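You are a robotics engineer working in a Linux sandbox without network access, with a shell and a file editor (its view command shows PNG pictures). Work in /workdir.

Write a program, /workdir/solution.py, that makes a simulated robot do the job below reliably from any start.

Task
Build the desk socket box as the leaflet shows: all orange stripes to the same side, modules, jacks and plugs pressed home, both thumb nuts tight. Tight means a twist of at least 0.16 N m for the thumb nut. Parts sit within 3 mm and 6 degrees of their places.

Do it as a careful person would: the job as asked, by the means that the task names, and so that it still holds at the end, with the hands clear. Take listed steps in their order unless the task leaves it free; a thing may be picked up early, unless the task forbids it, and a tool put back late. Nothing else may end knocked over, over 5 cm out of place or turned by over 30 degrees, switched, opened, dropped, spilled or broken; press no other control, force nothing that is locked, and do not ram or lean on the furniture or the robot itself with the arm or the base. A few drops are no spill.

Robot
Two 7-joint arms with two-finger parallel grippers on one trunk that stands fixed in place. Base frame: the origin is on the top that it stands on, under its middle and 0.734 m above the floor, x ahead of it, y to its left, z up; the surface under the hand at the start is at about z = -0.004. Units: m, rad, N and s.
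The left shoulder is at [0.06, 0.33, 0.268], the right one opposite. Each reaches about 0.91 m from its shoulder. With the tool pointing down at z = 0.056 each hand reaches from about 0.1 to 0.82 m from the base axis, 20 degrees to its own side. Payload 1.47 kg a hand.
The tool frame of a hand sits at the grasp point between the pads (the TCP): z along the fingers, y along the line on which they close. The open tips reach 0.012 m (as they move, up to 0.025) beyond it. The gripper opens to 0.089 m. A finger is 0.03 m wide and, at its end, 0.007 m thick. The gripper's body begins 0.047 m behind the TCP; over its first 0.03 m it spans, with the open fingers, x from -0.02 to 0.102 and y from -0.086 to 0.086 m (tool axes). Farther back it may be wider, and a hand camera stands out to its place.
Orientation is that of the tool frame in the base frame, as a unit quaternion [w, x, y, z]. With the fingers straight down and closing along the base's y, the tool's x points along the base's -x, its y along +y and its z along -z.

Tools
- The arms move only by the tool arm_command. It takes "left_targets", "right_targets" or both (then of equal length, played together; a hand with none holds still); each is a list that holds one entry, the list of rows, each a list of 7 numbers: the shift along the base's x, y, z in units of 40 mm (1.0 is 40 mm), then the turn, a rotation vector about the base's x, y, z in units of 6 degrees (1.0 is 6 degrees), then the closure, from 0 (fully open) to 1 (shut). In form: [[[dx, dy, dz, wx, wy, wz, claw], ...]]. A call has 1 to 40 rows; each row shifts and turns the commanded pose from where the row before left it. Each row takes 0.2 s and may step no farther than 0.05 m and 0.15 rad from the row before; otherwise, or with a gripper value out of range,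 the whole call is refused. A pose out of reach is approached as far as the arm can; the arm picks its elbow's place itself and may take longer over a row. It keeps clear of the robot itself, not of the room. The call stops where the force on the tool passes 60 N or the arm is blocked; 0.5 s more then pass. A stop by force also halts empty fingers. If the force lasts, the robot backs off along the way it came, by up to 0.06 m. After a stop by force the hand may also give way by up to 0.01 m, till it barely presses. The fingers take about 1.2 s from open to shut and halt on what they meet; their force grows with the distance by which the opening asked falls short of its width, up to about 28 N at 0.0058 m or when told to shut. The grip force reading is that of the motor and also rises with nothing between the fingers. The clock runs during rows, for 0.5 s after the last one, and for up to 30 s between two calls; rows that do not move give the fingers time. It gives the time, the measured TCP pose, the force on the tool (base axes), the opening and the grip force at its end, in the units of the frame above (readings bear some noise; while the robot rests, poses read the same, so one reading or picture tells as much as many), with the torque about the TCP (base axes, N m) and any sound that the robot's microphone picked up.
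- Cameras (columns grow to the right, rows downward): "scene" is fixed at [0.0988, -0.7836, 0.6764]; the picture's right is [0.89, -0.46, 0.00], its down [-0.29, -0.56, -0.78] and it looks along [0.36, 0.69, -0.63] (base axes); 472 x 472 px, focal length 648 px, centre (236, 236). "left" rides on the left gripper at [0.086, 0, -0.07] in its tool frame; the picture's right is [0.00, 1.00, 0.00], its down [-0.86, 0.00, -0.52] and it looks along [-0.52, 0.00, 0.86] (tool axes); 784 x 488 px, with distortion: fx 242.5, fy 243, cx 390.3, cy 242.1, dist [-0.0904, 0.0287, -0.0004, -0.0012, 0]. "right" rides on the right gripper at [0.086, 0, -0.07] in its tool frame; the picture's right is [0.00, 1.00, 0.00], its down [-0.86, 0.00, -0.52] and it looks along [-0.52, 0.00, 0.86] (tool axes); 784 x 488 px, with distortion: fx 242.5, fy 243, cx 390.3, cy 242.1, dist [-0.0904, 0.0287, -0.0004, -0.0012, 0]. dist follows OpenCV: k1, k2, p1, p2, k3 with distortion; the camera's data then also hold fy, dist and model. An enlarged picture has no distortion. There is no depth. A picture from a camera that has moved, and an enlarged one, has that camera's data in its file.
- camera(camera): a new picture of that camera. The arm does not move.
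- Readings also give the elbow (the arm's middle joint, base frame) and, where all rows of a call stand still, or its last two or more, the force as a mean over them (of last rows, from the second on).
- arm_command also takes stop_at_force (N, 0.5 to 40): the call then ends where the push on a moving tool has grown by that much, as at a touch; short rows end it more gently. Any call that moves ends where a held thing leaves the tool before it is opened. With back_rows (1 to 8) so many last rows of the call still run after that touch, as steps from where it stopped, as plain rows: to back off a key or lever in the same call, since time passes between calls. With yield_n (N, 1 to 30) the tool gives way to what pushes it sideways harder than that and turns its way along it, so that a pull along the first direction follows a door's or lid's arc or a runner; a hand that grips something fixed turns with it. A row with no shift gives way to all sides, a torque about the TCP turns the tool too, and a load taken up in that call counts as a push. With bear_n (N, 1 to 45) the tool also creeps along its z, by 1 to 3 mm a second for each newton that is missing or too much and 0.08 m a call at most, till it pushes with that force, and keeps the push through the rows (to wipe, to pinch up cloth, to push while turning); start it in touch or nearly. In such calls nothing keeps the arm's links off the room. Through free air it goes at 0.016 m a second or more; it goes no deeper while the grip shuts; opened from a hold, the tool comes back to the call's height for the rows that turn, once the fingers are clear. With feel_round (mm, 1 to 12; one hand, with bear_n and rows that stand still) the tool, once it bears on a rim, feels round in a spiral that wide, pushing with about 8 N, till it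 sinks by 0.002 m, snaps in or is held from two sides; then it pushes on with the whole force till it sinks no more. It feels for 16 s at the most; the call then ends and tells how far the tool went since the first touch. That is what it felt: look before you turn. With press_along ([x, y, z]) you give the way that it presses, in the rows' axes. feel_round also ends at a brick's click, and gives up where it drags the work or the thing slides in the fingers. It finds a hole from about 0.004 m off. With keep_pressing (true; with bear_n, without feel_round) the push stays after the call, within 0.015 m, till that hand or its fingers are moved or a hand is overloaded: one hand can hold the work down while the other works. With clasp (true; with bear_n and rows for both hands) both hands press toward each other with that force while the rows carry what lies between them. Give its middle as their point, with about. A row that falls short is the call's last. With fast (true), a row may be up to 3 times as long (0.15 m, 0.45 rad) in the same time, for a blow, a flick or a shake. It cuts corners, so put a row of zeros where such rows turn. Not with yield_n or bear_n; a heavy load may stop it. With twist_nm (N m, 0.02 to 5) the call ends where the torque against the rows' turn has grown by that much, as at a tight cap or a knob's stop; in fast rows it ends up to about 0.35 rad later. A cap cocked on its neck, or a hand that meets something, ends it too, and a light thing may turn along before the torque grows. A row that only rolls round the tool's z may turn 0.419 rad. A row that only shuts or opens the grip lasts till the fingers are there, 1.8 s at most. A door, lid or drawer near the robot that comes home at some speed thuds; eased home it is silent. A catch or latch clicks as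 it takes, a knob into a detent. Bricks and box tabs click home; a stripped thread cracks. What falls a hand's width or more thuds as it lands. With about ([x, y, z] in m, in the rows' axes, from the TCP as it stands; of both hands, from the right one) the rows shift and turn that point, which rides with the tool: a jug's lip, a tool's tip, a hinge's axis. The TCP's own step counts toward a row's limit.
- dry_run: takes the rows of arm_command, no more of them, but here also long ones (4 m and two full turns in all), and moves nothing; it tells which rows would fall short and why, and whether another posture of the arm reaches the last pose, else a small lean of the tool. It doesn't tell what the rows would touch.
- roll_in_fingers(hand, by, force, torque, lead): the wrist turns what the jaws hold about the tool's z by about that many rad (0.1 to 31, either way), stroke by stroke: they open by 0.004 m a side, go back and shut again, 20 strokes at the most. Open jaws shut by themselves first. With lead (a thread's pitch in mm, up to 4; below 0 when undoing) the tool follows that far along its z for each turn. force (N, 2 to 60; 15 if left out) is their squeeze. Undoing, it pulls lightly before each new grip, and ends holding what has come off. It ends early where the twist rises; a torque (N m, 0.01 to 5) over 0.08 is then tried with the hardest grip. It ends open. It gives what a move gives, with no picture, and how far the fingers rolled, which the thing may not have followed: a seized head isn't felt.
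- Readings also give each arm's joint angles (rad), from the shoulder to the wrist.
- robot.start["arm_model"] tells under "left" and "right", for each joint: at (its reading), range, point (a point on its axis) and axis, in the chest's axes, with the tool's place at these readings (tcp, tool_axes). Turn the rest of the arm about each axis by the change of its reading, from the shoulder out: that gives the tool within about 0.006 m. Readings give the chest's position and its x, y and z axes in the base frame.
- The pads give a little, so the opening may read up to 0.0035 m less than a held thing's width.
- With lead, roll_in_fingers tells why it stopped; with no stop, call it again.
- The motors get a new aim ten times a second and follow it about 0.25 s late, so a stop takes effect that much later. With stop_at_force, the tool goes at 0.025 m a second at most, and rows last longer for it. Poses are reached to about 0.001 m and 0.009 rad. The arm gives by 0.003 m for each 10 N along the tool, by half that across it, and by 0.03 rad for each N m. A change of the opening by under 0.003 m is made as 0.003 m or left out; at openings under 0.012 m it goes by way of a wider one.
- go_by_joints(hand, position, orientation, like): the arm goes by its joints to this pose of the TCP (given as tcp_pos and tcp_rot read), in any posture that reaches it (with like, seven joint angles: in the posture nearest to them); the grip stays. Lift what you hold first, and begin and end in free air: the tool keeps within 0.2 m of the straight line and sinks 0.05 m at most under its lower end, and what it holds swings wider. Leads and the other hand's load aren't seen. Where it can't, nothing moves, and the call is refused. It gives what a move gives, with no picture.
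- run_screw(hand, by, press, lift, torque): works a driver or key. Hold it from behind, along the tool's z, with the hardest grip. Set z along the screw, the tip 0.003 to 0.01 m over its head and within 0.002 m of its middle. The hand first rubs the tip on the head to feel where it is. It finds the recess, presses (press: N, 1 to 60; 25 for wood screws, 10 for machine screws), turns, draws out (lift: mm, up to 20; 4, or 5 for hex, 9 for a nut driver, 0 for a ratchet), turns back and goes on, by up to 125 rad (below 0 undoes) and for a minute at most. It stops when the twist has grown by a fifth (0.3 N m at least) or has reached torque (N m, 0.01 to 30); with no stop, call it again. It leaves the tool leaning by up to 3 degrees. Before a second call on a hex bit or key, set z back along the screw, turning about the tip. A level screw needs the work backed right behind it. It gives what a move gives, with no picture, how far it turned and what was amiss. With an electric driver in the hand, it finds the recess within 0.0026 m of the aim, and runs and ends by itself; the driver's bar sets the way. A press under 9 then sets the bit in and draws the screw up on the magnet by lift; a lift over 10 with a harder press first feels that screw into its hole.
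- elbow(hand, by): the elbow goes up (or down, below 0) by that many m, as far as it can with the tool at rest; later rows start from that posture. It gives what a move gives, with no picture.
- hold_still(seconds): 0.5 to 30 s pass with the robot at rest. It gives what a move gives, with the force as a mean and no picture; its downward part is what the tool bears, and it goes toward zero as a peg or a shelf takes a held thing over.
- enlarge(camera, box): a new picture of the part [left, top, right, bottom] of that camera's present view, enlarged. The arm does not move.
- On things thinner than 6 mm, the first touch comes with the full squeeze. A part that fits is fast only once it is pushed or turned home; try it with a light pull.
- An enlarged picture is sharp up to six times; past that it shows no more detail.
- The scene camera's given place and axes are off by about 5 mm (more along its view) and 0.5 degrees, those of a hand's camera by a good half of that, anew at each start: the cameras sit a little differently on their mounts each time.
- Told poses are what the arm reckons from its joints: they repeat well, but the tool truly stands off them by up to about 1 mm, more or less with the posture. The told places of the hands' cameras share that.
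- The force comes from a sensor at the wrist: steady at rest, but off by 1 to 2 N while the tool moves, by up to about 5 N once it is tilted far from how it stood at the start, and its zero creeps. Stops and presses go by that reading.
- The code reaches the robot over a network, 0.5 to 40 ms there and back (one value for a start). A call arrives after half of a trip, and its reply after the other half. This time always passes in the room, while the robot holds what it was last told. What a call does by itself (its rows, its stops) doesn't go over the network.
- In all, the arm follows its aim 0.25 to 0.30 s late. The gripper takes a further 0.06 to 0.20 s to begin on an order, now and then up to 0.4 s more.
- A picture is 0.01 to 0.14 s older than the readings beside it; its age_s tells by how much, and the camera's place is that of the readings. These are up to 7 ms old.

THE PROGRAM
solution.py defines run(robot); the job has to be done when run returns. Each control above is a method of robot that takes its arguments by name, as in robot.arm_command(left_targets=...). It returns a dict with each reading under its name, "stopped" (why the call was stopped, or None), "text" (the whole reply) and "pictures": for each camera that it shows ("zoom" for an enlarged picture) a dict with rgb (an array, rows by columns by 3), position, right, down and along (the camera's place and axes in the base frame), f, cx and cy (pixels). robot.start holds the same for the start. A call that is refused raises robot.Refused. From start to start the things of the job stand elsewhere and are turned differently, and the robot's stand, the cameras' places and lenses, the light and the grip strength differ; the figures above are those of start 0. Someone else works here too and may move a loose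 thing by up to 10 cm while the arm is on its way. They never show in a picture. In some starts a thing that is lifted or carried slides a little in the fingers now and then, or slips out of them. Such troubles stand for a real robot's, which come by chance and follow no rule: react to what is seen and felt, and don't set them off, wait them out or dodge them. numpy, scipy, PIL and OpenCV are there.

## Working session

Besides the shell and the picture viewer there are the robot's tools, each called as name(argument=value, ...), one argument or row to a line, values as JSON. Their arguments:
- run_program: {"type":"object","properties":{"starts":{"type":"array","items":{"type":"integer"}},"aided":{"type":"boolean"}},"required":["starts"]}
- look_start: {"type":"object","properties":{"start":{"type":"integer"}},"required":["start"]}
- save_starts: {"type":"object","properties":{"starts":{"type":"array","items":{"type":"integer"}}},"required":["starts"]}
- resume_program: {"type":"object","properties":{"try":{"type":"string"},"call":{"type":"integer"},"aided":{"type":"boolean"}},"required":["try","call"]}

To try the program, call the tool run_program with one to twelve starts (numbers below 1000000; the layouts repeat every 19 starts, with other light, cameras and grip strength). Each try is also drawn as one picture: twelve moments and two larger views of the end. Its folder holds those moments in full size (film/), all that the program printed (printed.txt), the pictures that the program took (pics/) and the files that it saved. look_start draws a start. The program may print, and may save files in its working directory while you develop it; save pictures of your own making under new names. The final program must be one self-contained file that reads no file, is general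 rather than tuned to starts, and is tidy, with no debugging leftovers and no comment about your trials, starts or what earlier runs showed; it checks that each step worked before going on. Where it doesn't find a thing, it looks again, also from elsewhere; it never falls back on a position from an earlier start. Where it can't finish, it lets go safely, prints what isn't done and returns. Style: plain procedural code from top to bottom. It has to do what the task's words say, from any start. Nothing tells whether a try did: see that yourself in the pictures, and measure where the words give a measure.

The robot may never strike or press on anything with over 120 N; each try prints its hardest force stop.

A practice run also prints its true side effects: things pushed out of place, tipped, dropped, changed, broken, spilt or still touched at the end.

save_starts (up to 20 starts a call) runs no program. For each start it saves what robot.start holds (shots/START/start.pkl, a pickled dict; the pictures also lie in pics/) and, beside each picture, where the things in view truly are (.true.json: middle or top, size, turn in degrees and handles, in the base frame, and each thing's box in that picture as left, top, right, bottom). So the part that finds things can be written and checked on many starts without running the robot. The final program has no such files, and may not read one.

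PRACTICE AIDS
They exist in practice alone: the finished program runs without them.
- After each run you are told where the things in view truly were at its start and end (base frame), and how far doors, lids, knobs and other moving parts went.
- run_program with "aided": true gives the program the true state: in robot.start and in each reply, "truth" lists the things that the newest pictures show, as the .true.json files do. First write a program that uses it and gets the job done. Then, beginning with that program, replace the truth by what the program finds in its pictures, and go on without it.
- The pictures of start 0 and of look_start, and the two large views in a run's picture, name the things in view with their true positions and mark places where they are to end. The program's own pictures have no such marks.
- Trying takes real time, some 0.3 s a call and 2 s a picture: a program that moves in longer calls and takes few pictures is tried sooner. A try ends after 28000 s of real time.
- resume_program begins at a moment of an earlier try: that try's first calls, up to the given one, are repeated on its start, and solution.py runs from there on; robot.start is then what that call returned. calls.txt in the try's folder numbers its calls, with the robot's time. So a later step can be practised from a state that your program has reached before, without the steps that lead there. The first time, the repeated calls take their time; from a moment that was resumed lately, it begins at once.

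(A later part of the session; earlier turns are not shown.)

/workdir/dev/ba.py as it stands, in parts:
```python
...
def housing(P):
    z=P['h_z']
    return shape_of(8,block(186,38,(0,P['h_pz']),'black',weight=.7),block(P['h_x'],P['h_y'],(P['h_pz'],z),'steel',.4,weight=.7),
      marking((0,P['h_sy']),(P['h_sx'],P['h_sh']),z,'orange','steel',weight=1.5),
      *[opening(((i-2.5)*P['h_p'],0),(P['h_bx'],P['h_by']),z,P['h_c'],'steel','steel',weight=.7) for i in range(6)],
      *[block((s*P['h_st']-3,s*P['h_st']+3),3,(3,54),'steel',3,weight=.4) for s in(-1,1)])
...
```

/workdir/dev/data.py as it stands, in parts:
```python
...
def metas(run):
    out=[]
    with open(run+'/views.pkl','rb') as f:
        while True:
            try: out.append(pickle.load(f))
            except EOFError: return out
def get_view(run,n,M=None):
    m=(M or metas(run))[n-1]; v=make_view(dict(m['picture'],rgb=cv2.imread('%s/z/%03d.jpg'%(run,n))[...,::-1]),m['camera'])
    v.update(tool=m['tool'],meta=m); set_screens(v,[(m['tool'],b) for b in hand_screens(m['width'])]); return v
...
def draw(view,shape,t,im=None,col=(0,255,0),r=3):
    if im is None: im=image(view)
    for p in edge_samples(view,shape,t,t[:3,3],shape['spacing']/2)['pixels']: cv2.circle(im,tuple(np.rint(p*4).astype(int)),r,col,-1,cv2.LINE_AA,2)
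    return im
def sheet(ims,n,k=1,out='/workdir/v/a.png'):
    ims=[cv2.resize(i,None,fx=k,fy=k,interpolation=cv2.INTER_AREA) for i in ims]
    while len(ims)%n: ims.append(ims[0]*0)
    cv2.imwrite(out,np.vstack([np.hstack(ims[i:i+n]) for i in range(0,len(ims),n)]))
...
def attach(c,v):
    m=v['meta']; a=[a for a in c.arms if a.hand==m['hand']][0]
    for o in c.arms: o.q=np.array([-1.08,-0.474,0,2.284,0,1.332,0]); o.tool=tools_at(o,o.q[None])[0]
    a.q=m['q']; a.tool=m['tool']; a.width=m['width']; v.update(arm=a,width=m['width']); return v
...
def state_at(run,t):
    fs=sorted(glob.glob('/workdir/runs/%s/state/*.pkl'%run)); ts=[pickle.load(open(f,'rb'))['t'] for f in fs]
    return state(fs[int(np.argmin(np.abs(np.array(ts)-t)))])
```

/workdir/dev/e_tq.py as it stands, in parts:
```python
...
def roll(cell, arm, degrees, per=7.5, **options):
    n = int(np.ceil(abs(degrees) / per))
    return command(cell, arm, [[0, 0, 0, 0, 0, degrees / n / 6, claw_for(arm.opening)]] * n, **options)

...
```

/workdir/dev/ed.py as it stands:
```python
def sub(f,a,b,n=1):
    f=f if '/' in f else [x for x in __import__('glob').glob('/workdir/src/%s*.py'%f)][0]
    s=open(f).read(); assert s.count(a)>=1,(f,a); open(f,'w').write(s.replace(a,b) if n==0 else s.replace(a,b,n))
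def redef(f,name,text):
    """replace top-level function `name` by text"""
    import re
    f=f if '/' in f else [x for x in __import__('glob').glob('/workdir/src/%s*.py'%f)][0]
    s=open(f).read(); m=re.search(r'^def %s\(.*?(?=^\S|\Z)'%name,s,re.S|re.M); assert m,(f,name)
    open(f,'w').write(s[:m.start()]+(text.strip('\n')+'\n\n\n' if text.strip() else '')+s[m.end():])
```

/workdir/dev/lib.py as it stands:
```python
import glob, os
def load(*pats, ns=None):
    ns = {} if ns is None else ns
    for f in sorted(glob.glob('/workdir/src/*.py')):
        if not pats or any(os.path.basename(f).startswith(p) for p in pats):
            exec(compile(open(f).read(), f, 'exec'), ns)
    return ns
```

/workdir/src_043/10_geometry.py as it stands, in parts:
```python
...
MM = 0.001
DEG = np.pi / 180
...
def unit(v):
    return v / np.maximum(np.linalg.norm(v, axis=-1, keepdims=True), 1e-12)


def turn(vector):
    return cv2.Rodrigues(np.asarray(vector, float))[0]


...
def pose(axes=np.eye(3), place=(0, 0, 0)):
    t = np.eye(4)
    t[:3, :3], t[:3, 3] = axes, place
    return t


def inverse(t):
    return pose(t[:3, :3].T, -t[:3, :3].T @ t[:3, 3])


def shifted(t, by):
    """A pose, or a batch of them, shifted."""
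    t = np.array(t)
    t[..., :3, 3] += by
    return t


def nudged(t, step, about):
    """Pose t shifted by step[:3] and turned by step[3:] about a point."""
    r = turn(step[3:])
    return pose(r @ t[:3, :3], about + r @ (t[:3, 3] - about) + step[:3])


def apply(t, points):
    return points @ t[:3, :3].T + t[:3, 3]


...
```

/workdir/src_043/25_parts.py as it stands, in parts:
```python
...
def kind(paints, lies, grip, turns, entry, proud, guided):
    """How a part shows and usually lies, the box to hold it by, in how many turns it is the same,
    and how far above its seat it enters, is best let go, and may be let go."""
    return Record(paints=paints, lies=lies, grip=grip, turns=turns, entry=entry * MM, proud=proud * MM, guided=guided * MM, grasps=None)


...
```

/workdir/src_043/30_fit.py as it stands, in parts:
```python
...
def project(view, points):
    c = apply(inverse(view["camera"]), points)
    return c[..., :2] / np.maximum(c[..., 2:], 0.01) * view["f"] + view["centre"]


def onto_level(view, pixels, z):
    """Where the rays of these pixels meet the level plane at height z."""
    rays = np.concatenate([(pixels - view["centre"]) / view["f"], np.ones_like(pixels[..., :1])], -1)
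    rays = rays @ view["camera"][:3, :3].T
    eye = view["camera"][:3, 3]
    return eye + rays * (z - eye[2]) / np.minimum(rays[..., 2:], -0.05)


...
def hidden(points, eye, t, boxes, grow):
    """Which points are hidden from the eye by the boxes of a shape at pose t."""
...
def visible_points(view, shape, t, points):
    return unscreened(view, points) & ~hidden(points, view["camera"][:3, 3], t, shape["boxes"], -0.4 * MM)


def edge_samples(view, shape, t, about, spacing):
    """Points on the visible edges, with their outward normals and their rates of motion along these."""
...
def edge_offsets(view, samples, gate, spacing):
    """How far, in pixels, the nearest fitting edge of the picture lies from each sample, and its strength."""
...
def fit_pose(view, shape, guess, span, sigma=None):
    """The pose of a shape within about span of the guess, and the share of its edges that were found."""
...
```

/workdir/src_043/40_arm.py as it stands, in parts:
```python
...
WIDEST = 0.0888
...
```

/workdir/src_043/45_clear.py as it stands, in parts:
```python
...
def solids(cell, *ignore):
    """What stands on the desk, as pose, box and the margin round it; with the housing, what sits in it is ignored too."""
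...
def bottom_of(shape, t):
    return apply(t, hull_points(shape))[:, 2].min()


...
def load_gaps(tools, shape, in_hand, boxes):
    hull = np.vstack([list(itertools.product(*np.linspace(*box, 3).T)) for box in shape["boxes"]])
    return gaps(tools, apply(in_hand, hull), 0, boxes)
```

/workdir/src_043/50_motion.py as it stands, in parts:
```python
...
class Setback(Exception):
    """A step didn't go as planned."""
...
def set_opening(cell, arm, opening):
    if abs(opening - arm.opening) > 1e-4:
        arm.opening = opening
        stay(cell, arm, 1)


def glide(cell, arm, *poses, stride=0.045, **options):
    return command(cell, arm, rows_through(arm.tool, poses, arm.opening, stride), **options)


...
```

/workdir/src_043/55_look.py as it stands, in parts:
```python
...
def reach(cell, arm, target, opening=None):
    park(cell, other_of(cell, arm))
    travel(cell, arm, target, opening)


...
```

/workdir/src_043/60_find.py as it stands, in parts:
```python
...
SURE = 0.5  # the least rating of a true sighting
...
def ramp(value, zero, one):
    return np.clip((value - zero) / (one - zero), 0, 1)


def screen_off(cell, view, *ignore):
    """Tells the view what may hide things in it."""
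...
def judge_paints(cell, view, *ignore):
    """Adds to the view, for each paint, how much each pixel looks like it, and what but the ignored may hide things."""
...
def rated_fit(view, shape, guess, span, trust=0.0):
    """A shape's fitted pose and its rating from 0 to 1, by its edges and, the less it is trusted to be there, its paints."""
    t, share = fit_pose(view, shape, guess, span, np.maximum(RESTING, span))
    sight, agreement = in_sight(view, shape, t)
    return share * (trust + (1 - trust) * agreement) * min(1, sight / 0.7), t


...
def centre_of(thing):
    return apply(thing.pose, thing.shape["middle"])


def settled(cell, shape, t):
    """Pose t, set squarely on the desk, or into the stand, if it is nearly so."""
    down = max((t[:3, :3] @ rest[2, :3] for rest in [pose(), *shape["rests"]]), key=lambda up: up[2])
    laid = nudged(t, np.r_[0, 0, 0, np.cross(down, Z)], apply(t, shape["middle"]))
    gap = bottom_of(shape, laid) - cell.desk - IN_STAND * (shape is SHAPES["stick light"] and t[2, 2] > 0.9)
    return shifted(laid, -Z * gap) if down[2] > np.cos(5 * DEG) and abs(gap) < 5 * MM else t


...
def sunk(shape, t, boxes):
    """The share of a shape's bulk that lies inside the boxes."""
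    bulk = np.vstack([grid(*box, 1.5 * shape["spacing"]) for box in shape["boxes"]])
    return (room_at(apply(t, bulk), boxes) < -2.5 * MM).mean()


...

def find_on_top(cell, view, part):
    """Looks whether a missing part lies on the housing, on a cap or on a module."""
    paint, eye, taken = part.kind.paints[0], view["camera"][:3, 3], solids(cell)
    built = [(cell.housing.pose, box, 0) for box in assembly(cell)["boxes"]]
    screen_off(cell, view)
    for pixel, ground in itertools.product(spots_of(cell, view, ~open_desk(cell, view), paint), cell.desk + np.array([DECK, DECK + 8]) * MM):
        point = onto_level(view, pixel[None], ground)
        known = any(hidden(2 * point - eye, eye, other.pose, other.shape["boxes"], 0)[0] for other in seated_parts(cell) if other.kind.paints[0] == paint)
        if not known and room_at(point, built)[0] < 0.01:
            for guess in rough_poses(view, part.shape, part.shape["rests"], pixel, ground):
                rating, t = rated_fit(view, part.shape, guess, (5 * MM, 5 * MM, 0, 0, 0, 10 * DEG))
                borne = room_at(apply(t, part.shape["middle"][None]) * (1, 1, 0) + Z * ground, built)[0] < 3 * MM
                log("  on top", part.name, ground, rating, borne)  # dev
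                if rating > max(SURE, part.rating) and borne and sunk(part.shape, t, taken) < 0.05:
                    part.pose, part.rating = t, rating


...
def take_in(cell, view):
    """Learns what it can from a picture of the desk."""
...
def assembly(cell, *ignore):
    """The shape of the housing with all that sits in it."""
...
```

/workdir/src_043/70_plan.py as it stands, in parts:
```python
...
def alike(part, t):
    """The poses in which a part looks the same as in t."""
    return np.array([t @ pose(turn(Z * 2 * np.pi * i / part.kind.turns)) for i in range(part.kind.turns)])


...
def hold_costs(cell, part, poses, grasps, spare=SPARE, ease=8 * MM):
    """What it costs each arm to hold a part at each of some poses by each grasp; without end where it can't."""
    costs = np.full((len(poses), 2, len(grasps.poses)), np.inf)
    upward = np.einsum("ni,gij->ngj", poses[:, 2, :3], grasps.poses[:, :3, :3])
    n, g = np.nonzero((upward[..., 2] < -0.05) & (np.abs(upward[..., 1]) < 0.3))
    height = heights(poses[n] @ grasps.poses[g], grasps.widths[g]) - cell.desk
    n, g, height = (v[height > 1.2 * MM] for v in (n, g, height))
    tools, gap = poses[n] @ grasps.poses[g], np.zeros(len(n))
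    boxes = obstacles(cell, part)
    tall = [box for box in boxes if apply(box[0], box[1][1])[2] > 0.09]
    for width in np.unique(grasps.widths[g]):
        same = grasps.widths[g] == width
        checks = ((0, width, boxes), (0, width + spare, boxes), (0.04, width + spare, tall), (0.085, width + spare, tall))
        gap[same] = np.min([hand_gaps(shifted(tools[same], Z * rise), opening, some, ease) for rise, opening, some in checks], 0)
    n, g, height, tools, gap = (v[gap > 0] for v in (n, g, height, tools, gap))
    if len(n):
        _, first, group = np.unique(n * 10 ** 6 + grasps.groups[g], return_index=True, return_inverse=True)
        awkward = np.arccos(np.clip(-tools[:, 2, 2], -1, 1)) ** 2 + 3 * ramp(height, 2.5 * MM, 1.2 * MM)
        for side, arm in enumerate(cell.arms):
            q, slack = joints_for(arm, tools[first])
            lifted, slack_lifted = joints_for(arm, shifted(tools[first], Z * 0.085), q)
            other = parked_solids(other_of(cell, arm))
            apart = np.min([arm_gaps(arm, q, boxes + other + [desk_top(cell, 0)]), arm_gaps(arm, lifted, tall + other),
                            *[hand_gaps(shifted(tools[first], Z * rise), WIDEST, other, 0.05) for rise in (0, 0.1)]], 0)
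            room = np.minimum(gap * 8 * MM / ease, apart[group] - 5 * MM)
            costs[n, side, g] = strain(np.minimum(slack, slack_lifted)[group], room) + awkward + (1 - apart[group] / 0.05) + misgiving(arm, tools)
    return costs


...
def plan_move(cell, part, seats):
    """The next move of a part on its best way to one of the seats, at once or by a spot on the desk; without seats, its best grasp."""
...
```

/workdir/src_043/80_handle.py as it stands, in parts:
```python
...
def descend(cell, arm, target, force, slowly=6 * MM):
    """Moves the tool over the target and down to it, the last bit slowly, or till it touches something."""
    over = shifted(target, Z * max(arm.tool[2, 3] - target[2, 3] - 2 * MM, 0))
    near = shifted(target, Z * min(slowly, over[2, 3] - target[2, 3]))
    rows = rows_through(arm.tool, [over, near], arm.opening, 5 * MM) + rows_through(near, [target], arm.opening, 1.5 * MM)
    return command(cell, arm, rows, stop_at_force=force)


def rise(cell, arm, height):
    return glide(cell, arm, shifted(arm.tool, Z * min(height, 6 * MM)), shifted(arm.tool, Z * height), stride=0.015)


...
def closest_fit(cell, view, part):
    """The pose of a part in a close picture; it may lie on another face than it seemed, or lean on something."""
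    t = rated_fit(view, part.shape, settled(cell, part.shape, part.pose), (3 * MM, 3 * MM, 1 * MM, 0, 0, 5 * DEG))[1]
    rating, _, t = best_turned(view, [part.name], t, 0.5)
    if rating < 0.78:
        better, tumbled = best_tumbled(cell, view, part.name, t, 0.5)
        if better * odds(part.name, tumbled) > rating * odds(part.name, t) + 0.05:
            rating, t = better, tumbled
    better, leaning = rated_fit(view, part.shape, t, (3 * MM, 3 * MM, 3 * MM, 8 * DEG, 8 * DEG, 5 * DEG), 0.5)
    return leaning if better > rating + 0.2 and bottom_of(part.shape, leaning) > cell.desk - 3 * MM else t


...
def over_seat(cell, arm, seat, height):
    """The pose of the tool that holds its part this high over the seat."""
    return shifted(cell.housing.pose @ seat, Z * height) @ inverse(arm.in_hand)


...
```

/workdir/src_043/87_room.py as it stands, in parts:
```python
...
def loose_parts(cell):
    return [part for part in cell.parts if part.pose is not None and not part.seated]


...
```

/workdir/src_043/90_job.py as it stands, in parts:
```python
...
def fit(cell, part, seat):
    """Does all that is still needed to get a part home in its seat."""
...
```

```bash
cd /workdir; cat > src/62_fallen.py <<'EOF'
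# ---------------------------------------------------------------- finding a part that has fallen and may lie any way

BEARINGS = 8  # how many directions of edges are told apart
SIDES = np.array([turn(Z * 2.4 * i) @ (np.sqrt(1 - z * z), 0, z) for i, z in enumerate(np.linspace(-0.995, 0.995, 170))])


def cue_maps(view, zoom):
    """The picture, shrunk: how much each pixel looks like an edge of each bearing, and then like each paint."""
    rgb, *likes = (cv2.resize(image, None, fx=zoom, fy=zoom, interpolation=cv2.INTER_AREA) for image in (view["levels"][0], *view["like"]))
    light = 4 * (cv2.blur(rgb.mean(2), (5, 5))[..., None] + 15)
    right, down = cv2.Sobel(rgb, -1, 1, 0) / light, cv2.Sobel(rgb, -1, 0, 1) / light
    slopes = np.array([np.linalg.norm(right * np.cos(a) + down * np.sin(a), axis=2) for a in np.arange(BEARINGS) * np.pi / BEARINGS])
    slopes = np.maximum(slopes - np.roll(slopes, BEARINGS // 2, 0), 0)
    edges = [cv2.dilate(np.float32(slope / (slope + 0.2)), np.ones((3, 3))) for slope in slopes]
    return np.array([cv2.GaussianBlur(edge, (0, 0), 0.8) - 0.5 * cv2.blur(edge, (11, 11)) for edge in edges] + likes)


def stencils(view, shape, place):
    """For many ways in which a shape could lie at a place: its pose, and for its edges and its paints their pixels, cues and weights."""
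    sight, skin = unit(view["camera"][:3, 3] - place), shape["sketch"]
    clear = dict(view, frames=np.zeros((0, 2, 2)), centre=view["centre"] + 5000, size=view["size"] + 10000)
    for side in SIDES:
        axes = Rotation.align_vectors([sight], [side])[0].as_matrix()
        t = pose(axes, place - axes @ shape["middle"])
        rim = edge_samples(clear, shape, t, place, 2.5 * shape["spacing"])
        along = rim["points"] + 1e-4 * np.cross(sight, unit(rim["rates"][:, :3]))
        weight = skin["areas"] * np.maximum(skin["normals"] @ side, 0) * visible_points(clear, shape, t, apply(t, skin["points"]))
        for angle in np.arange(0, 360, 15) * DEG:
            spin = nudged(np.eye(4), np.r_[0, 0, 0, sight * angle], place)
            pixels = project(view, apply(spin, rim["points"]))
            x, y = (project(view, apply(spin, along)) - pixels).T
            yield (spin @ t, (pixels, np.rint(np.arctan2(x, -y) / np.pi * BEARINGS).astype(int) % BEARINGS, rim["weight"]),
                   (project(view, apply(spin @ t, skin["points"][weight > 0])), BEARINGS + skin["paints"][weight > 0], weight[weight > 0]))


def any_poses(view, shape, place, reach):
    """The poses, within a reach of a place and turned any way, in which a shape's edges and paints fit the picture best."""
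    scale = view["f"] / apply(inverse(view["camera"]), place)[2]
    zoom = min(1, 36 / scale / np.linalg.norm(shape["hi"] - shape["lo"]))
    steps, margin = int(reach * scale * zoom), 200
    maps = np.pad(cue_maps(view, zoom), ((0, 0), (margin, margin), (margin, margin)))
    windows, found = np.lib.stride_tricks.sliding_window_view(maps, (2 * steps + 1,) * 2, (1, 2)), []

    def agreement(pixels, cues, weights):
        columns, rows = np.clip((pixels + 0.5) * zoom + margin - steps, 0, np.array(windows.shape[2:0:-1]) - 1).astype(int).T
        return np.tensordot(np.float32(weights / weights.sum()), windows[cues, rows, columns], 1)

    for t, edges, paints in stencils(view, shape, place):
        scores = agreement(*edges) * (0.5 + agreement(*paints))
        step = np.array(np.unravel_index(np.argmax(scores), scores.shape))[::-1] - steps
        found.append((scores.max(), shifted(t, onto_level(view, project(view, place[None]) + step / zoom, place[2])[0] - place)))
    return [t for _, t in sorted(found, key=lambda guess: -guess[0])[:60]]
EOF
cat > dev/f1.py <<'EOF'
exec(open('/workdir/dev/data.py').read())
run='/workdir/runs/043_start89'; M=metas(run); c=state_at('043_start89',480)
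part=[p for p in c.parts if p.name=='data module'][0]; part.pose=None
ims=[]
for n in map(int,sys.argv[1:]):
    v=attach(c,get_view(run,n,M)); judge_paints(c,v)
    place=apply(c.housing.pose,np.array([0.06,0,0.06]))
    t0=time.time(); G=any_poses(v,part.shape,place,0.06); t1=time.time()
    F=[rated_fit(v,part.shape,g,(4*MM,4*MM,8*MM,10*DEG,10*DEG,10*DEG),0.3) for g in G]
    o=np.argsort([-f[0] for f in F])
    print(n,round(t1-t0,1),round(time.time()-t1,1),[(int(i),round(float(F[i][0]),2)) for i in o[:6]],apply(F[o[0]][1],part.shape['middle']),F[o[0]][1][:3,2],sunk(part.shape,F[o[0]][1],solids(c)))
    im=draw(v,part.shape,F[o[0]][1]); p=project(v,apply(F[o[0]][1],part.shape['middle'])); r=int(0.05*v['f']/np.linalg.norm(v['camera'][:3,3]-place))
    ims.append(cv2.resize(cv2.getRectSubPix(im,(2*r,2*r),tuple(map(float,p))),(300,300)))
sheet(ims,5)
EOF
python3 dev/f1.py 52 53 54 64 67 69 72 79 80 84
```

```text
52 1.0 0.9 [(52, 0.91), (2, 0.86), (0, 0.86), (17, 0.86), (4, 0.86), (21, 0.86)] [ 0.331 -0.025  0.057] [-0.036 -0.089 -0.995] 0.15
53 1.0 0.8 [(37, 0.84), (1, 0.84), (59, 0.84), (57, 0.84), (21, 0.84), (2, 0.84)] [ 0.324 -0.077  0.057] [-0.397 -0.463  0.792] 0.05
54 1.0 0.8 [(41, 0.84), (0, 0.84), (30, 0.84), (32, 0.84), (2, 0.83), (6, 0.83)] [ 0.324 -0.078  0.057] [-0.391 -0.469  0.792] 0.05
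64 1.0 0.8 [(13, 0.87), (2, 0.87), (1, 0.86), (51, 0.86), (48, 0.77), (19, 0.72)] [ 0.324 -0.077  0.055] [-0.411 -0.447  0.794] 0.08461538461538462
67 0.9 0.8 [(40, 0.86), (29, 0.84), (9, 0.84), (23, 0.79), (20, 0.73), (22, 0.73)] [ 0.327 -0.022  0.044] [-0.115 -0.196 -0.974] 0.4346153846153846
69 1.0 1.0 [(22, 0.86), (6, 0.86), (47, 0.85), (26, 0.85), (8, 0.85), (2, 0.85)] [ 0.324 -0.077  0.056] [-0.397 -0.467  0.79 ] 0.05384615384615385
72 1.0 0.9 [(44, 0.97), (51, 0.84), (5, 0.84), (27, 0.84), (7, 0.84), (14, 0.84)] [ 0.33  -0.024  0.056] [-0.02  -0.009 -1.   ] 0.12692307692307692
79 1.0 0.8 [(25, 0.84), (17, 0.83), (50, 0.83), (33, 0.82), (19, 0.82), (23, 0.82)] [ 0.323 -0.08   0.05 ] [-0.229 -0.158  0.96 ] 0.19615384615384615
80 1.0 1.2 [(25, 0.9), (0, 0.9), (28, 0.9), (1, 0.9), (20, 0.9), (12, 0.89)] [ 0.323 -0.077  0.057] [-0.368 -0.437  0.821] 0.05
84 1.0 0.8 [(28, 0.84), (1, 0.84), (47, 0.83), (52, 0.83), (20, 0.83), (43, 0.83)] [ 0.321 -0.031  0.057] [ 0.154  0.215 -0.964] 0.11153846153846154
```

View /workdir/v/a.png

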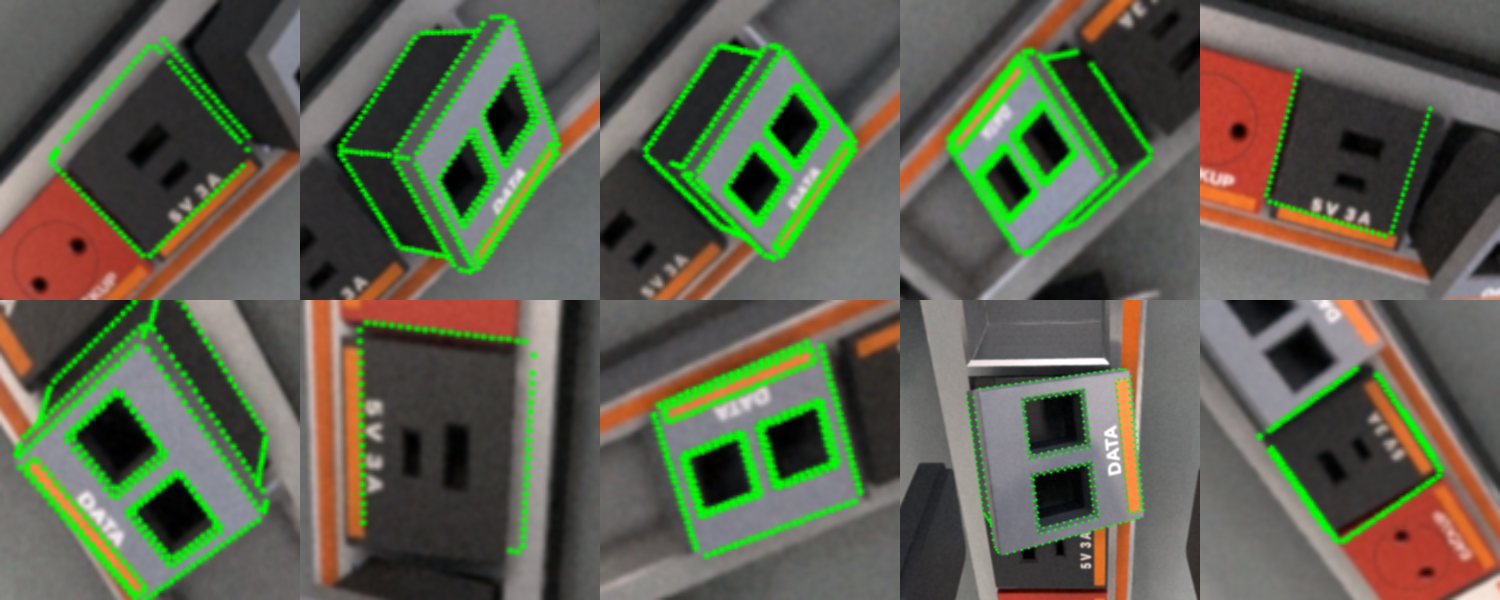

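```bash
cd /workdir; cat >> src/62_fallen.py <<'EOF'


def known_edges(cell, view, part):
    """Points on the edges of the other things in a view, and how clearly the picture shows each."""
    points, shown = [], []
    for thing in [cell.housing] + [other for other in loose_parts(cell) if other is not part]:
        shape = assembly(cell) if thing is cell.housing else thing.shape
        screen_off(cell, view, thing, part)
        t = fit_pose(view, shape, thing.pose, (3 * MM, 3 * MM, 1 * MM, 0, 0, 1 * DEG))[0]
        samples = edge_samples(view, shape, t, t[:3, 3], 2.5 * MM)
        if len(samples["points"]):
            offset, strength = edge_offsets(view, samples, 0.5 * MM, 2.5 * MM)
            points += list(samples["points"])
            shown += list(ramp(strength, 0.08, 0.3) * (np.abs(offset) < np.maximum(1.2, 0.4 * MM * samples["scale"])))
    screen_off(cell, view, part)
    return np.reshape(points, (-1, 3)), np.array(shown)


def best_perched(cell, view, part, places, reach):
    """The best rating and pose of a part that lies on or against something near one of some places; it has to hide what is behind it."""
    shape, taken, best = part.shape, solids(cell, part), (0.0, None)
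    points, shown = known_edges(cell, view, part)
    for place in places:
        for guess in any_poses(view, shape, place, reach):
            rating, t = rated_fit(view, shape, guess, (4 * MM, 4 * MM, 8 * MM, 10 * DEG, 10 * DEG, 10 * DEG))
            if rating > best[0] and bottom_of(shape, t) > cell.desk - 6 * MM and sunk(shape, t, taken) < 0.5 and load_gaps(t[None], shape, np.eye(4), taken)[0] < 8 * MM:
                behind = hidden(points, view["camera"][:3, 3], t, shape["boxes"], -1 * MM)
                through = shown[behind].sum() / (behind.sum() + 4)
                log("    perch", rating, through, behind.sum(), sunk(shape, t, taken), apply(t, shape["middle"]), t[2, :3])  # dev
                best = max(best, (rating * ramp(through, 0.8, 0.35), t), key=lambda fit: fit[0])
    return best
EOF
cat > dev/f1.py <<'EOF'
exec(open('/workdir/dev/data.py').read())
run='/workdir/runs/043_start89'; M=metas(run); c=state_at('043_start89',480)
part=[p for p in c.parts if p.name=='data module'][0]; part.pose=None
ims=[]; L=[]
def log(*a): L.append(a)
for n in map(int,sys.argv[1:]):
    v=attach(c,get_view(run,n,M)); judge_paints(c,v); L.clear()
    places=apply(c.housing.pose,np.array([(x,0,0.06) for x in (-0.15,-0.05,0.05,0.15)]))
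    t0=time.time(); r,t=best_perched(c,v,part,places,0.06)
    print(n,round(time.time()-t0,1),round(float(r),2),apply(t,part.shape['middle']),t[:3,2],' '.join(sorted({'%.1f/%.1f/%.1f'%(a[1],a[2],a[4]) for a in L})))
EOF
python3 dev/f1.py 52 53 54 64 67 69 72 79 80 84
```

```text
52 7.8 0.86 [ 0.324 -0.077  0.057] [-0.397 -0.462  0.793] 0.0/0.8/0.1 0.0/0.8/0.3 0.1/0.6/0.0 0.1/0.7/0.0 0.1/0.8/0.0 0.1/0.8/0.1 0.1/0.8/0.2 0.1/0.8/0.3 0.1/0.9/0.0 0.1/0.9/0.2 0.2/0.8/0.0 0.2/0.8/0.1 0.2/0.8/0.2 0.2/0.8/0.3 0.2/0.9/0.1 0.2/0.9/0.2 0.2/0.9/0.3 0.3/0.7/0.0 0.3/0.7/0.2 0.3/0.7/0.3 0.3/0.7/0.4 0.3/0.8/0.0 0.3/0.8/0.1 0.4/0.7/0.1 0.4/0.7/0.2 0.4/0.7/0.3 0.4/0.7/0.4 0.4/0.8/0.1 0.4/0.8/0.2 0.4/0.8/0.3 0.4/0.8/0.4 0.5/0.7/0.1 0.5/0.7/0.2 0.5/0.8/0.0 0.5/0.8/0.1 0.6/0.7/0.1 0.6/0.8/0.0 0.6/0.8/0.1 0.6/0.8/0.4 0.6/0.9/0.0 0.7/0.8/0.1 0.8/0.8/0.2 0.9/0.2/0.1
53 7.9 0.84 [ 0.324 -0.077  0.057] [-0.398 -0.463  0.792] 0.0/0.8/0.1 0.1/0.6/0.0 0.1/0.7/0.0 0.1/0.8/0.0 0.1/0.8/0.1 0.1/0.8/0.2 0.1/0.9/0.0 0.1/0.9/0.1 0.1/0.9/0.2 0.2/0.7/0.0 0.2/0.7/0.2 0.2/0.8/0.0 0.2/0.8/0.1 0.2/0.8/0.2 0.2/0.8/0.3 0.2/0.9/0.1 0.2/0.9/0.3 0.3/0.6/0.2 0.3/0.6/0.3 0.3/0.6/0.4 0.3/0.7/0.2 0.3/0.7/0.3 0.3/0.7/0.4 0.3/0.8/0.0 0.3/0.8/0.1 0.3/0.8/0.3 0.3/0.8/0.4 0.4/0.6/0.1 0.4/0.6/0.3 0.4/0.6/0.4 0.4/0.7/0.0 0.4/0.7/0.1 0.4/0.7/0.2 0.4/0.7/0.3 0.4/0.7/0.4 0.4/0.7/0.5 0.4/0.8/0.0 0.4/0.8/0.1 0.4/0.8/0.3 0.4/0.8/0.5 0.5/0.7/0.1 0.5/0.8/0.1 0.6/0.6/0.1 0.6/0.7/0.1 0.6/0.8/0.0 0.7/0.7/0.0 0.7/0.7/0.1 0.8/0.3/0.1
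54 7.5 0.84 [ 0.324 -0.078  0.057] [-0.392 -0.467  0.792] 0.1/0.4/0.1 0.1/0.4/0.2 0.1/0.6/0.0 0.1/0.7/0.0 0.2/0.6/0.1 0.3/0.4/0.0 0.3/0.4/0.1 0.3/0.7/0.1 0.3/0.7/0.2 0.3/0.7/0.3 0.4/0.7/0.0 0.4/0.7/0.1 0.4/0.7/0.2 0.4/0.8/0.1 0.4/0.8/0.2 0.5/0.6/0.1 0.5/0.6/0.2 0.5/0.7/0.0 0.5/0.7/0.1 0.6/0.6/0.1 0.6/0.7/0.0 0.6/0.7/0.1 0.6/0.8/0.1 0.7/0.7/0.0 0.7/0.7/0.1 0.7/0.8/0.0 0.8/0.2/0.1
64 7.9 0.87 [ 0.324 -0.077  0.055] [-0.412 -0.448  0.793] 0.1/0.6/0.1 0.1/0.6/0.2 0.1/0.7/0.0 0.1/0.7/0.1 0.1/0.7/0.2 0.1/0.8/0.0 0.2/0.6/0.0 0.2/0.6/0.1 0.2/0.6/0.2 0.2/0.6/0.4 0.2/0.7/0.0 0.2/0.7/0.1 0.2/0.7/0.2 0.2/0.7/0.3 0.2/0.8/0.1 0.2/0.8/0.2 0.3/0.7/0.3 0.3/0.7/0.5 0.4/0.6/0.1 0.4/0.6/0.2 0.4/0.7/0.1 0.4/0.7/0.2 0.4/0.8/0.1 0.5/0.6/0.1 0.5/0.7/0.1 0.5/0.7/0.2 0.5/0.7/0.3 0.5/0.8/0.0 0.6/0.6/0.1 0.6/0.7/0.1 0.6/0.7/0.2 0.6/0.7/0.4 0.6/0.8/0.0 0.7/0.7/0.1 0.7/0.7/0.3 0.8/0.7/0.2 0.9/0.3/0.1 0.9/0.7/0.3
67 7.9 0.84 [ 0.324 -0.076  0.058] [-0.396 -0.464  0.792] 0.1/0.6/0.0 0.1/0.7/0.2 0.1/0.8/0.0 0.1/0.9/0.0 0.1/0.9/0.1 0.1/0.9/0.2 0.2/0.6/0.0 0.2/0.7/0.1 0.2/0.7/0.2 0.2/0.7/0.4 0.2/0.8/0.1 0.2/0.8/0.2 0.2/0.8/0.3 0.2/0.9/0.0 0.2/0.9/0.1 0.2/0.9/0.2 0.3/0.6/0.0 0.3/0.6/0.1 0.3/0.7/0.0 0.3/0.7/0.1 0.3/0.7/0.2 0.3/0.7/0.3 0.3/0.8/0.0 0.3/0.8/0.1 0.3/0.8/0.2 0.3/0.9/0.1 0.4/0.6/0.0 0.4/0.6/0.1 0.4/0.6/0.2 0.4/0.6/0.4 0.4/0.7/0.2 0.4/0.7/0.3 0.5/0.7/0.2 0.6/0.7/0.4 0.6/0.8/0.0 0.8/0.3/0.1
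69 6.8 0.85 [ 0.324 -0.077  0.056] [-0.397 -0.467  0.79 ] 0.0/0.0/0.1 0.0/0.5/0.1 0.0/0.6/0.2 0.1/0.4/0.1 0.1/0.5/0.2 0.1/0.6/0.1 0.1/0.6/0.2 0.1/0.7/0.1 0.1/0.8/0.2 0.1/0.9/0.1 0.1/0.9/0.2 0.2/0.7/0.2 0.4/0.4/0.0 0.8/0.3/0.1 0.9/0.3/0.1
72 6.8 0.84 [ 0.324 -0.077  0.057] [-0.398 -0.461  0.794] 0.2/0.5/0.0 0.2/0.5/0.2 0.2/0.6/0.0 0.2/0.7/0.2 0.3/0.4/0.1 0.3/0.5/0.0 0.3/0.5/0.1 0.3/0.6/0.0 0.3/0.6/0.1 0.3/0.6/0.2 0.3/0.7/0.1 0.3/0.7/0.2 0.4/0.6/0.0 0.6/0.6/0.1 0.7/0.6/0.2 0.7/0.6/0.4 0.8/0.3/0.1
79 6.7 0.86 [ 0.321 -0.08   0.052] [-0.178 -0.142  0.974] 0.0/0.5/0.0 0.1/0.4/0.0 0.1/0.5/0.0 0.1/0.5/0.2 0.1/0.6/0.0 0.1/0.6/0.1 0.1/0.6/0.2 0.1/0.6/0.3 0.1/0.7/0.0 0.1/0.7/0.1 0.1/0.7/0.2 0.1/0.8/0.1 0.1/0.8/0.2 0.2/0.6/0.1 0.2/0.6/0.2 0.2/0.7/0.0 0.2/0.7/0.1 0.2/0.7/0.2 0.2/0.7/0.3 0.2/0.7/0.4 0.2/0.8/0.0 0.2/0.8/0.1 0.2/0.8/0.2 0.3/0.7/0.0 0.3/0.7/0.1 0.3/0.7/0.2 0.3/0.7/0.3 0.3/0.8/0.0 0.3/0.8/0.2 0.3/0.9/0.1 0.4/0.7/0.3 0.5/0.6/0.2 0.8/0.1/0.2 0.8/0.2/0.2 0.9/0.1/0.1
80 7.1 0.89 [ 0.323 -0.077  0.057] [-0.368 -0.437  0.82 ] 0.0/0.0/0.0 0.1/0.8/0.0 0.2/0.4/0.2 0.2/0.4/0.3 0.2/0.5/0.1 0.2/0.5/0.2 0.2/0.6/0.1 0.2/0.6/0.3 0.2/0.7/0.1 0.2/0.8/0.0 0.3/0.5/0.2 0.3/0.7/0.1 0.4/0.7/0.1 0.9/0.3/0.1
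84 7.5 0.82 [ 0.324 -0.077  0.055] [-0.379 -0.392  0.838] 0.0/0.8/0.1 0.0/0.9/0.1 0.0/0.9/0.2 0.0/0.9/0.3 0.1/0.8/0.0 0.1/0.8/0.1 0.1/0.9/0.1 0.1/0.9/0.2 0.2/0.9/0.0 0.2/0.9/0.1 0.2/0.9/0.2 0.2/0.9/0.3 0.3/0.8/0.2 0.3/0.9/0.0 0.3/0.9/0.1 0.3/0.9/0.2 0.4/0.7/0.1 0.4/0.7/0.2 0.4/0.8/0.0 0.4/0.8/0.1 0.4/0.8/0.2 0.5/0.6/0.1 0.5/0.7/0.0 0.5/0.7/0.1 0.5/0.7/0.2 0.5/0.8/0.0 0.5/0.8/0.1 0.6/0.6/0.1 0.6/0.7/0.1 0.6/0.7/0.2 0.6/0.8/0.0 0.6/0.8/0.1 0.6/0.8/0.2 0.7/0.7/0.1 0.7/0.8/0.0 0.7/0.8/0.1 0.7/0.8/0.2 0.8/0.3/0.1 0.8/0.4/0.1 0.8/0.7/0.1 0.8/0.7/0.2 0.9/0.7/0.1 0.9/0.7/0.2
```

```bash
cd /workdir; cat > /tmp/e.py <<'EOF'
exec(open('/workdir/dev/ed.py').read())
redef('60','find_on_top','')
sub('60','''            find_on_top(cell, view, part)''','''            find_perched(cell, view, part)''')
open('/workdir/src/62_fallen.py','a').write('''

def find_perched(cell, view, part):
    """Looks whether a missing part lies on the housing, or leans on anything near where it was last seen."""
    places = apply(cell.housing.pose, np.array([(x, 0, 0.06) for x in (-0.15, -0.05, 0.05, 0.15)]))
    if part.last_seen is not None:
        places = np.vstack([places, (*part.last_seen[:2], cell.desk + 0.018)])
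    in_view = (np.abs(project(view, places) / view["size"] - 0.5) < 0.55).all(1)
    if in_view.any():
        rating, t = best_perched(cell, view, part, places[in_view], 0.065)
        log("  perched", part.name, rating, *([] if t is None else [apply(inverse(cell.housing.pose) @ t, part.shape["middle"]) / MM, t[2, :3]]))  # dev
        if rating > SURE + 0.1:
            part.pose, part.rating = t, rating
''')
sub('62','''                log("    perch", rating, through, behind.sum(), sunk(shape, t, taken), apply(t, shape["middle"]), t[2, :3])  # dev
''','')
sub('80','''    t = rated_fit(view, part.shape, settled(cell, part.shape, part.pose), (3 * MM, 3 * MM, 1 * MM, 0, 0, 5 * DEG))[1]
''','''    guess = settled(cell, part.shape, part.pose)
    if guess is part.pose:
        rating, t = best_perched(cell, view, part, [centre_of(part)], 0.012)
        log("  perched close", rating, *([] if t is None else [apply(inverse(cell.housing.pose) @ t, part.shape["middle"]) / MM, t[2, :3]]))  # dev
        if rating > SURE + 0.1:
            return settled(cell, part.shape, t)
    t = rated_fit(view, part.shape, guess, (3 * MM, 3 * MM, 1 * MM, 0, 0, 5 * DEG))[1]
''')
sub('80','''    """Moves the tool over the target and down to it, the last bit slowly, or till it touches something."""
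    over = shifted(target, Z * max(arm.tool[2, 3] - target[2, 3] - 2 * MM, 0))
    near = shifted(target, Z * min(slowly, over[2, 3] - target[2, 3]))
''','''    """Moves the tool over the target and, in the plane of its pads, down to it, the last bit slowly, or till it touches something."""
    up = (Z - target[2, 1] * target[:3, 1]) / (1 - target[2, 1] ** 2)
    over = shifted(target, up * max(arm.tool[2, 3] - target[2, 3] - 2 * MM, 0))
    near = shifted(target, up * min(slowly, over[2, 3] - target[2, 3]))
''')
sub('70','''(np.abs(upward[..., 1]) < 0.3))
''','''(np.abs(upward[..., 1]) < 0.6))
''')
sub('70','''+ 3 * ramp(height, 2.5 * MM, 1.2 * MM)
''','''+ 3 * ramp(height, 2.5 * MM, 1.2 * MM) + 8 * ramp(np.abs(tools[:, 2, 1]), 0.2, 0.6)
''')
EOF
python3 /tmp/e.py; grep -n -B3 -A3 "^def find_parts" src/60_find.py
cat > dev/e_drop.py <<'EOF'
exec(open('/workdir/dev/e_run.py').read())
real_line_up = line_up
DROP = dict(dice=None, done=set())
def line_up(cell, arm, seat, trust):
    part = arm.held
    if DROP["dice"] is None: DROP["dice"] = np.random.default_rng(int(abs(cell.desk) * 1e7))
    d = DROP["dice"]
    if id(part) not in DROP["done"]:
        DROP["done"].add(id(part))
        if d.random() < 0.45:
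            target = over_seat(cell, arm, seat, part.kind.entry + 0.014)
            reach(cell, arm, target)
            glide(cell, arm, nudged(target, np.r_[d.uniform(-7, 7, 2) * MM, d.uniform(0, 25) * MM, d.uniform(-6, 6, 3) * DEG], target[:3, 3]))
            arm.held, part.last_seen = None, arm.tool[:3, 3] * (1, 1, 0)
            set_opening(cell, arm, min(arm.width + 8 * MM, WIDEST)); rise(cell, arm, 0.03); set_opening(cell, arm, 0)
            raise Setback("DROPPED %s" % part.name)
    return real_line_up(cell, arm, seat, trust)
import builtins
def print(*a, **k):
    if k or not str(a[0]).startswith("At the"): builtins.print(*a, **k)
EOF
sed -i "1d" dev/e_drop.py; cat dev/e_run.py dev/e_drop.py > /tmp/x && cp /tmp/x dev/e_drop.py
cat > dev/f2.py <<'EOF'
exec(open('/workdir/dev/data.py').read())
run='/workdir/runs/043_start89'; M=metas(run); c=state_at('043_start89',480)
part=[p for p in c.parts if p.name=='data module'][0]; part.pose=None
v=attach(c,get_view(run,53,M)); take_in(c,v); print(part.pose,part.rating)
t0=time.time(); m=plan_move(c,part,c.housing.pose@alike(part,part.seat)); print(time.time()-t0,m.arm.hand,m.start@m.grasp,m.seat,m.width)
v=attach(c,get_view(run,81,M)); judge_paints(c,v,part); print(closest_fit(c,v,part))
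EOF
python3 dev/f2.py; python3 dev/build.py dev/e_drop.py; python3 dev/lint.py
```

```text
256-        part.pose, part.rating, part.seated = home, rating, True
257-
258-
259:def find_parts(cell, view):
260-    """Checks the loose parts that should be in the view, and puts a name to whatever else lies there."""
261-    for part in cell.parts:
262-        if part.pose is None and part.seat is not None and part is not view["arm"].held:
[[ 0.175  0.901 -0.397  0.331]
 [-0.886 -0.032 -0.463 -0.069]
 [-0.43   0.433  0.792  0.044]
 [ 0.     0.     0.     1.   ]] 0.8401549021842839
2.395019769668579 right [[-0.066  0.901  0.429  0.311]
 [ 0.975 -0.032  0.218 -0.087]
 [ 0.21   0.433 -0.877  0.084]
 [ 0.     0.     0.     1.   ]] 0 0.045
[[ 0.166  0.915 -0.368  0.33 ]
 [-0.899 -0.013 -0.437 -0.07 ]
 [-0.405  0.404  0.82   0.043]
 [ 0.     0.     0.     1.   ]]
undefined set()
unused {'jack_shape', 'on_stud'}
```

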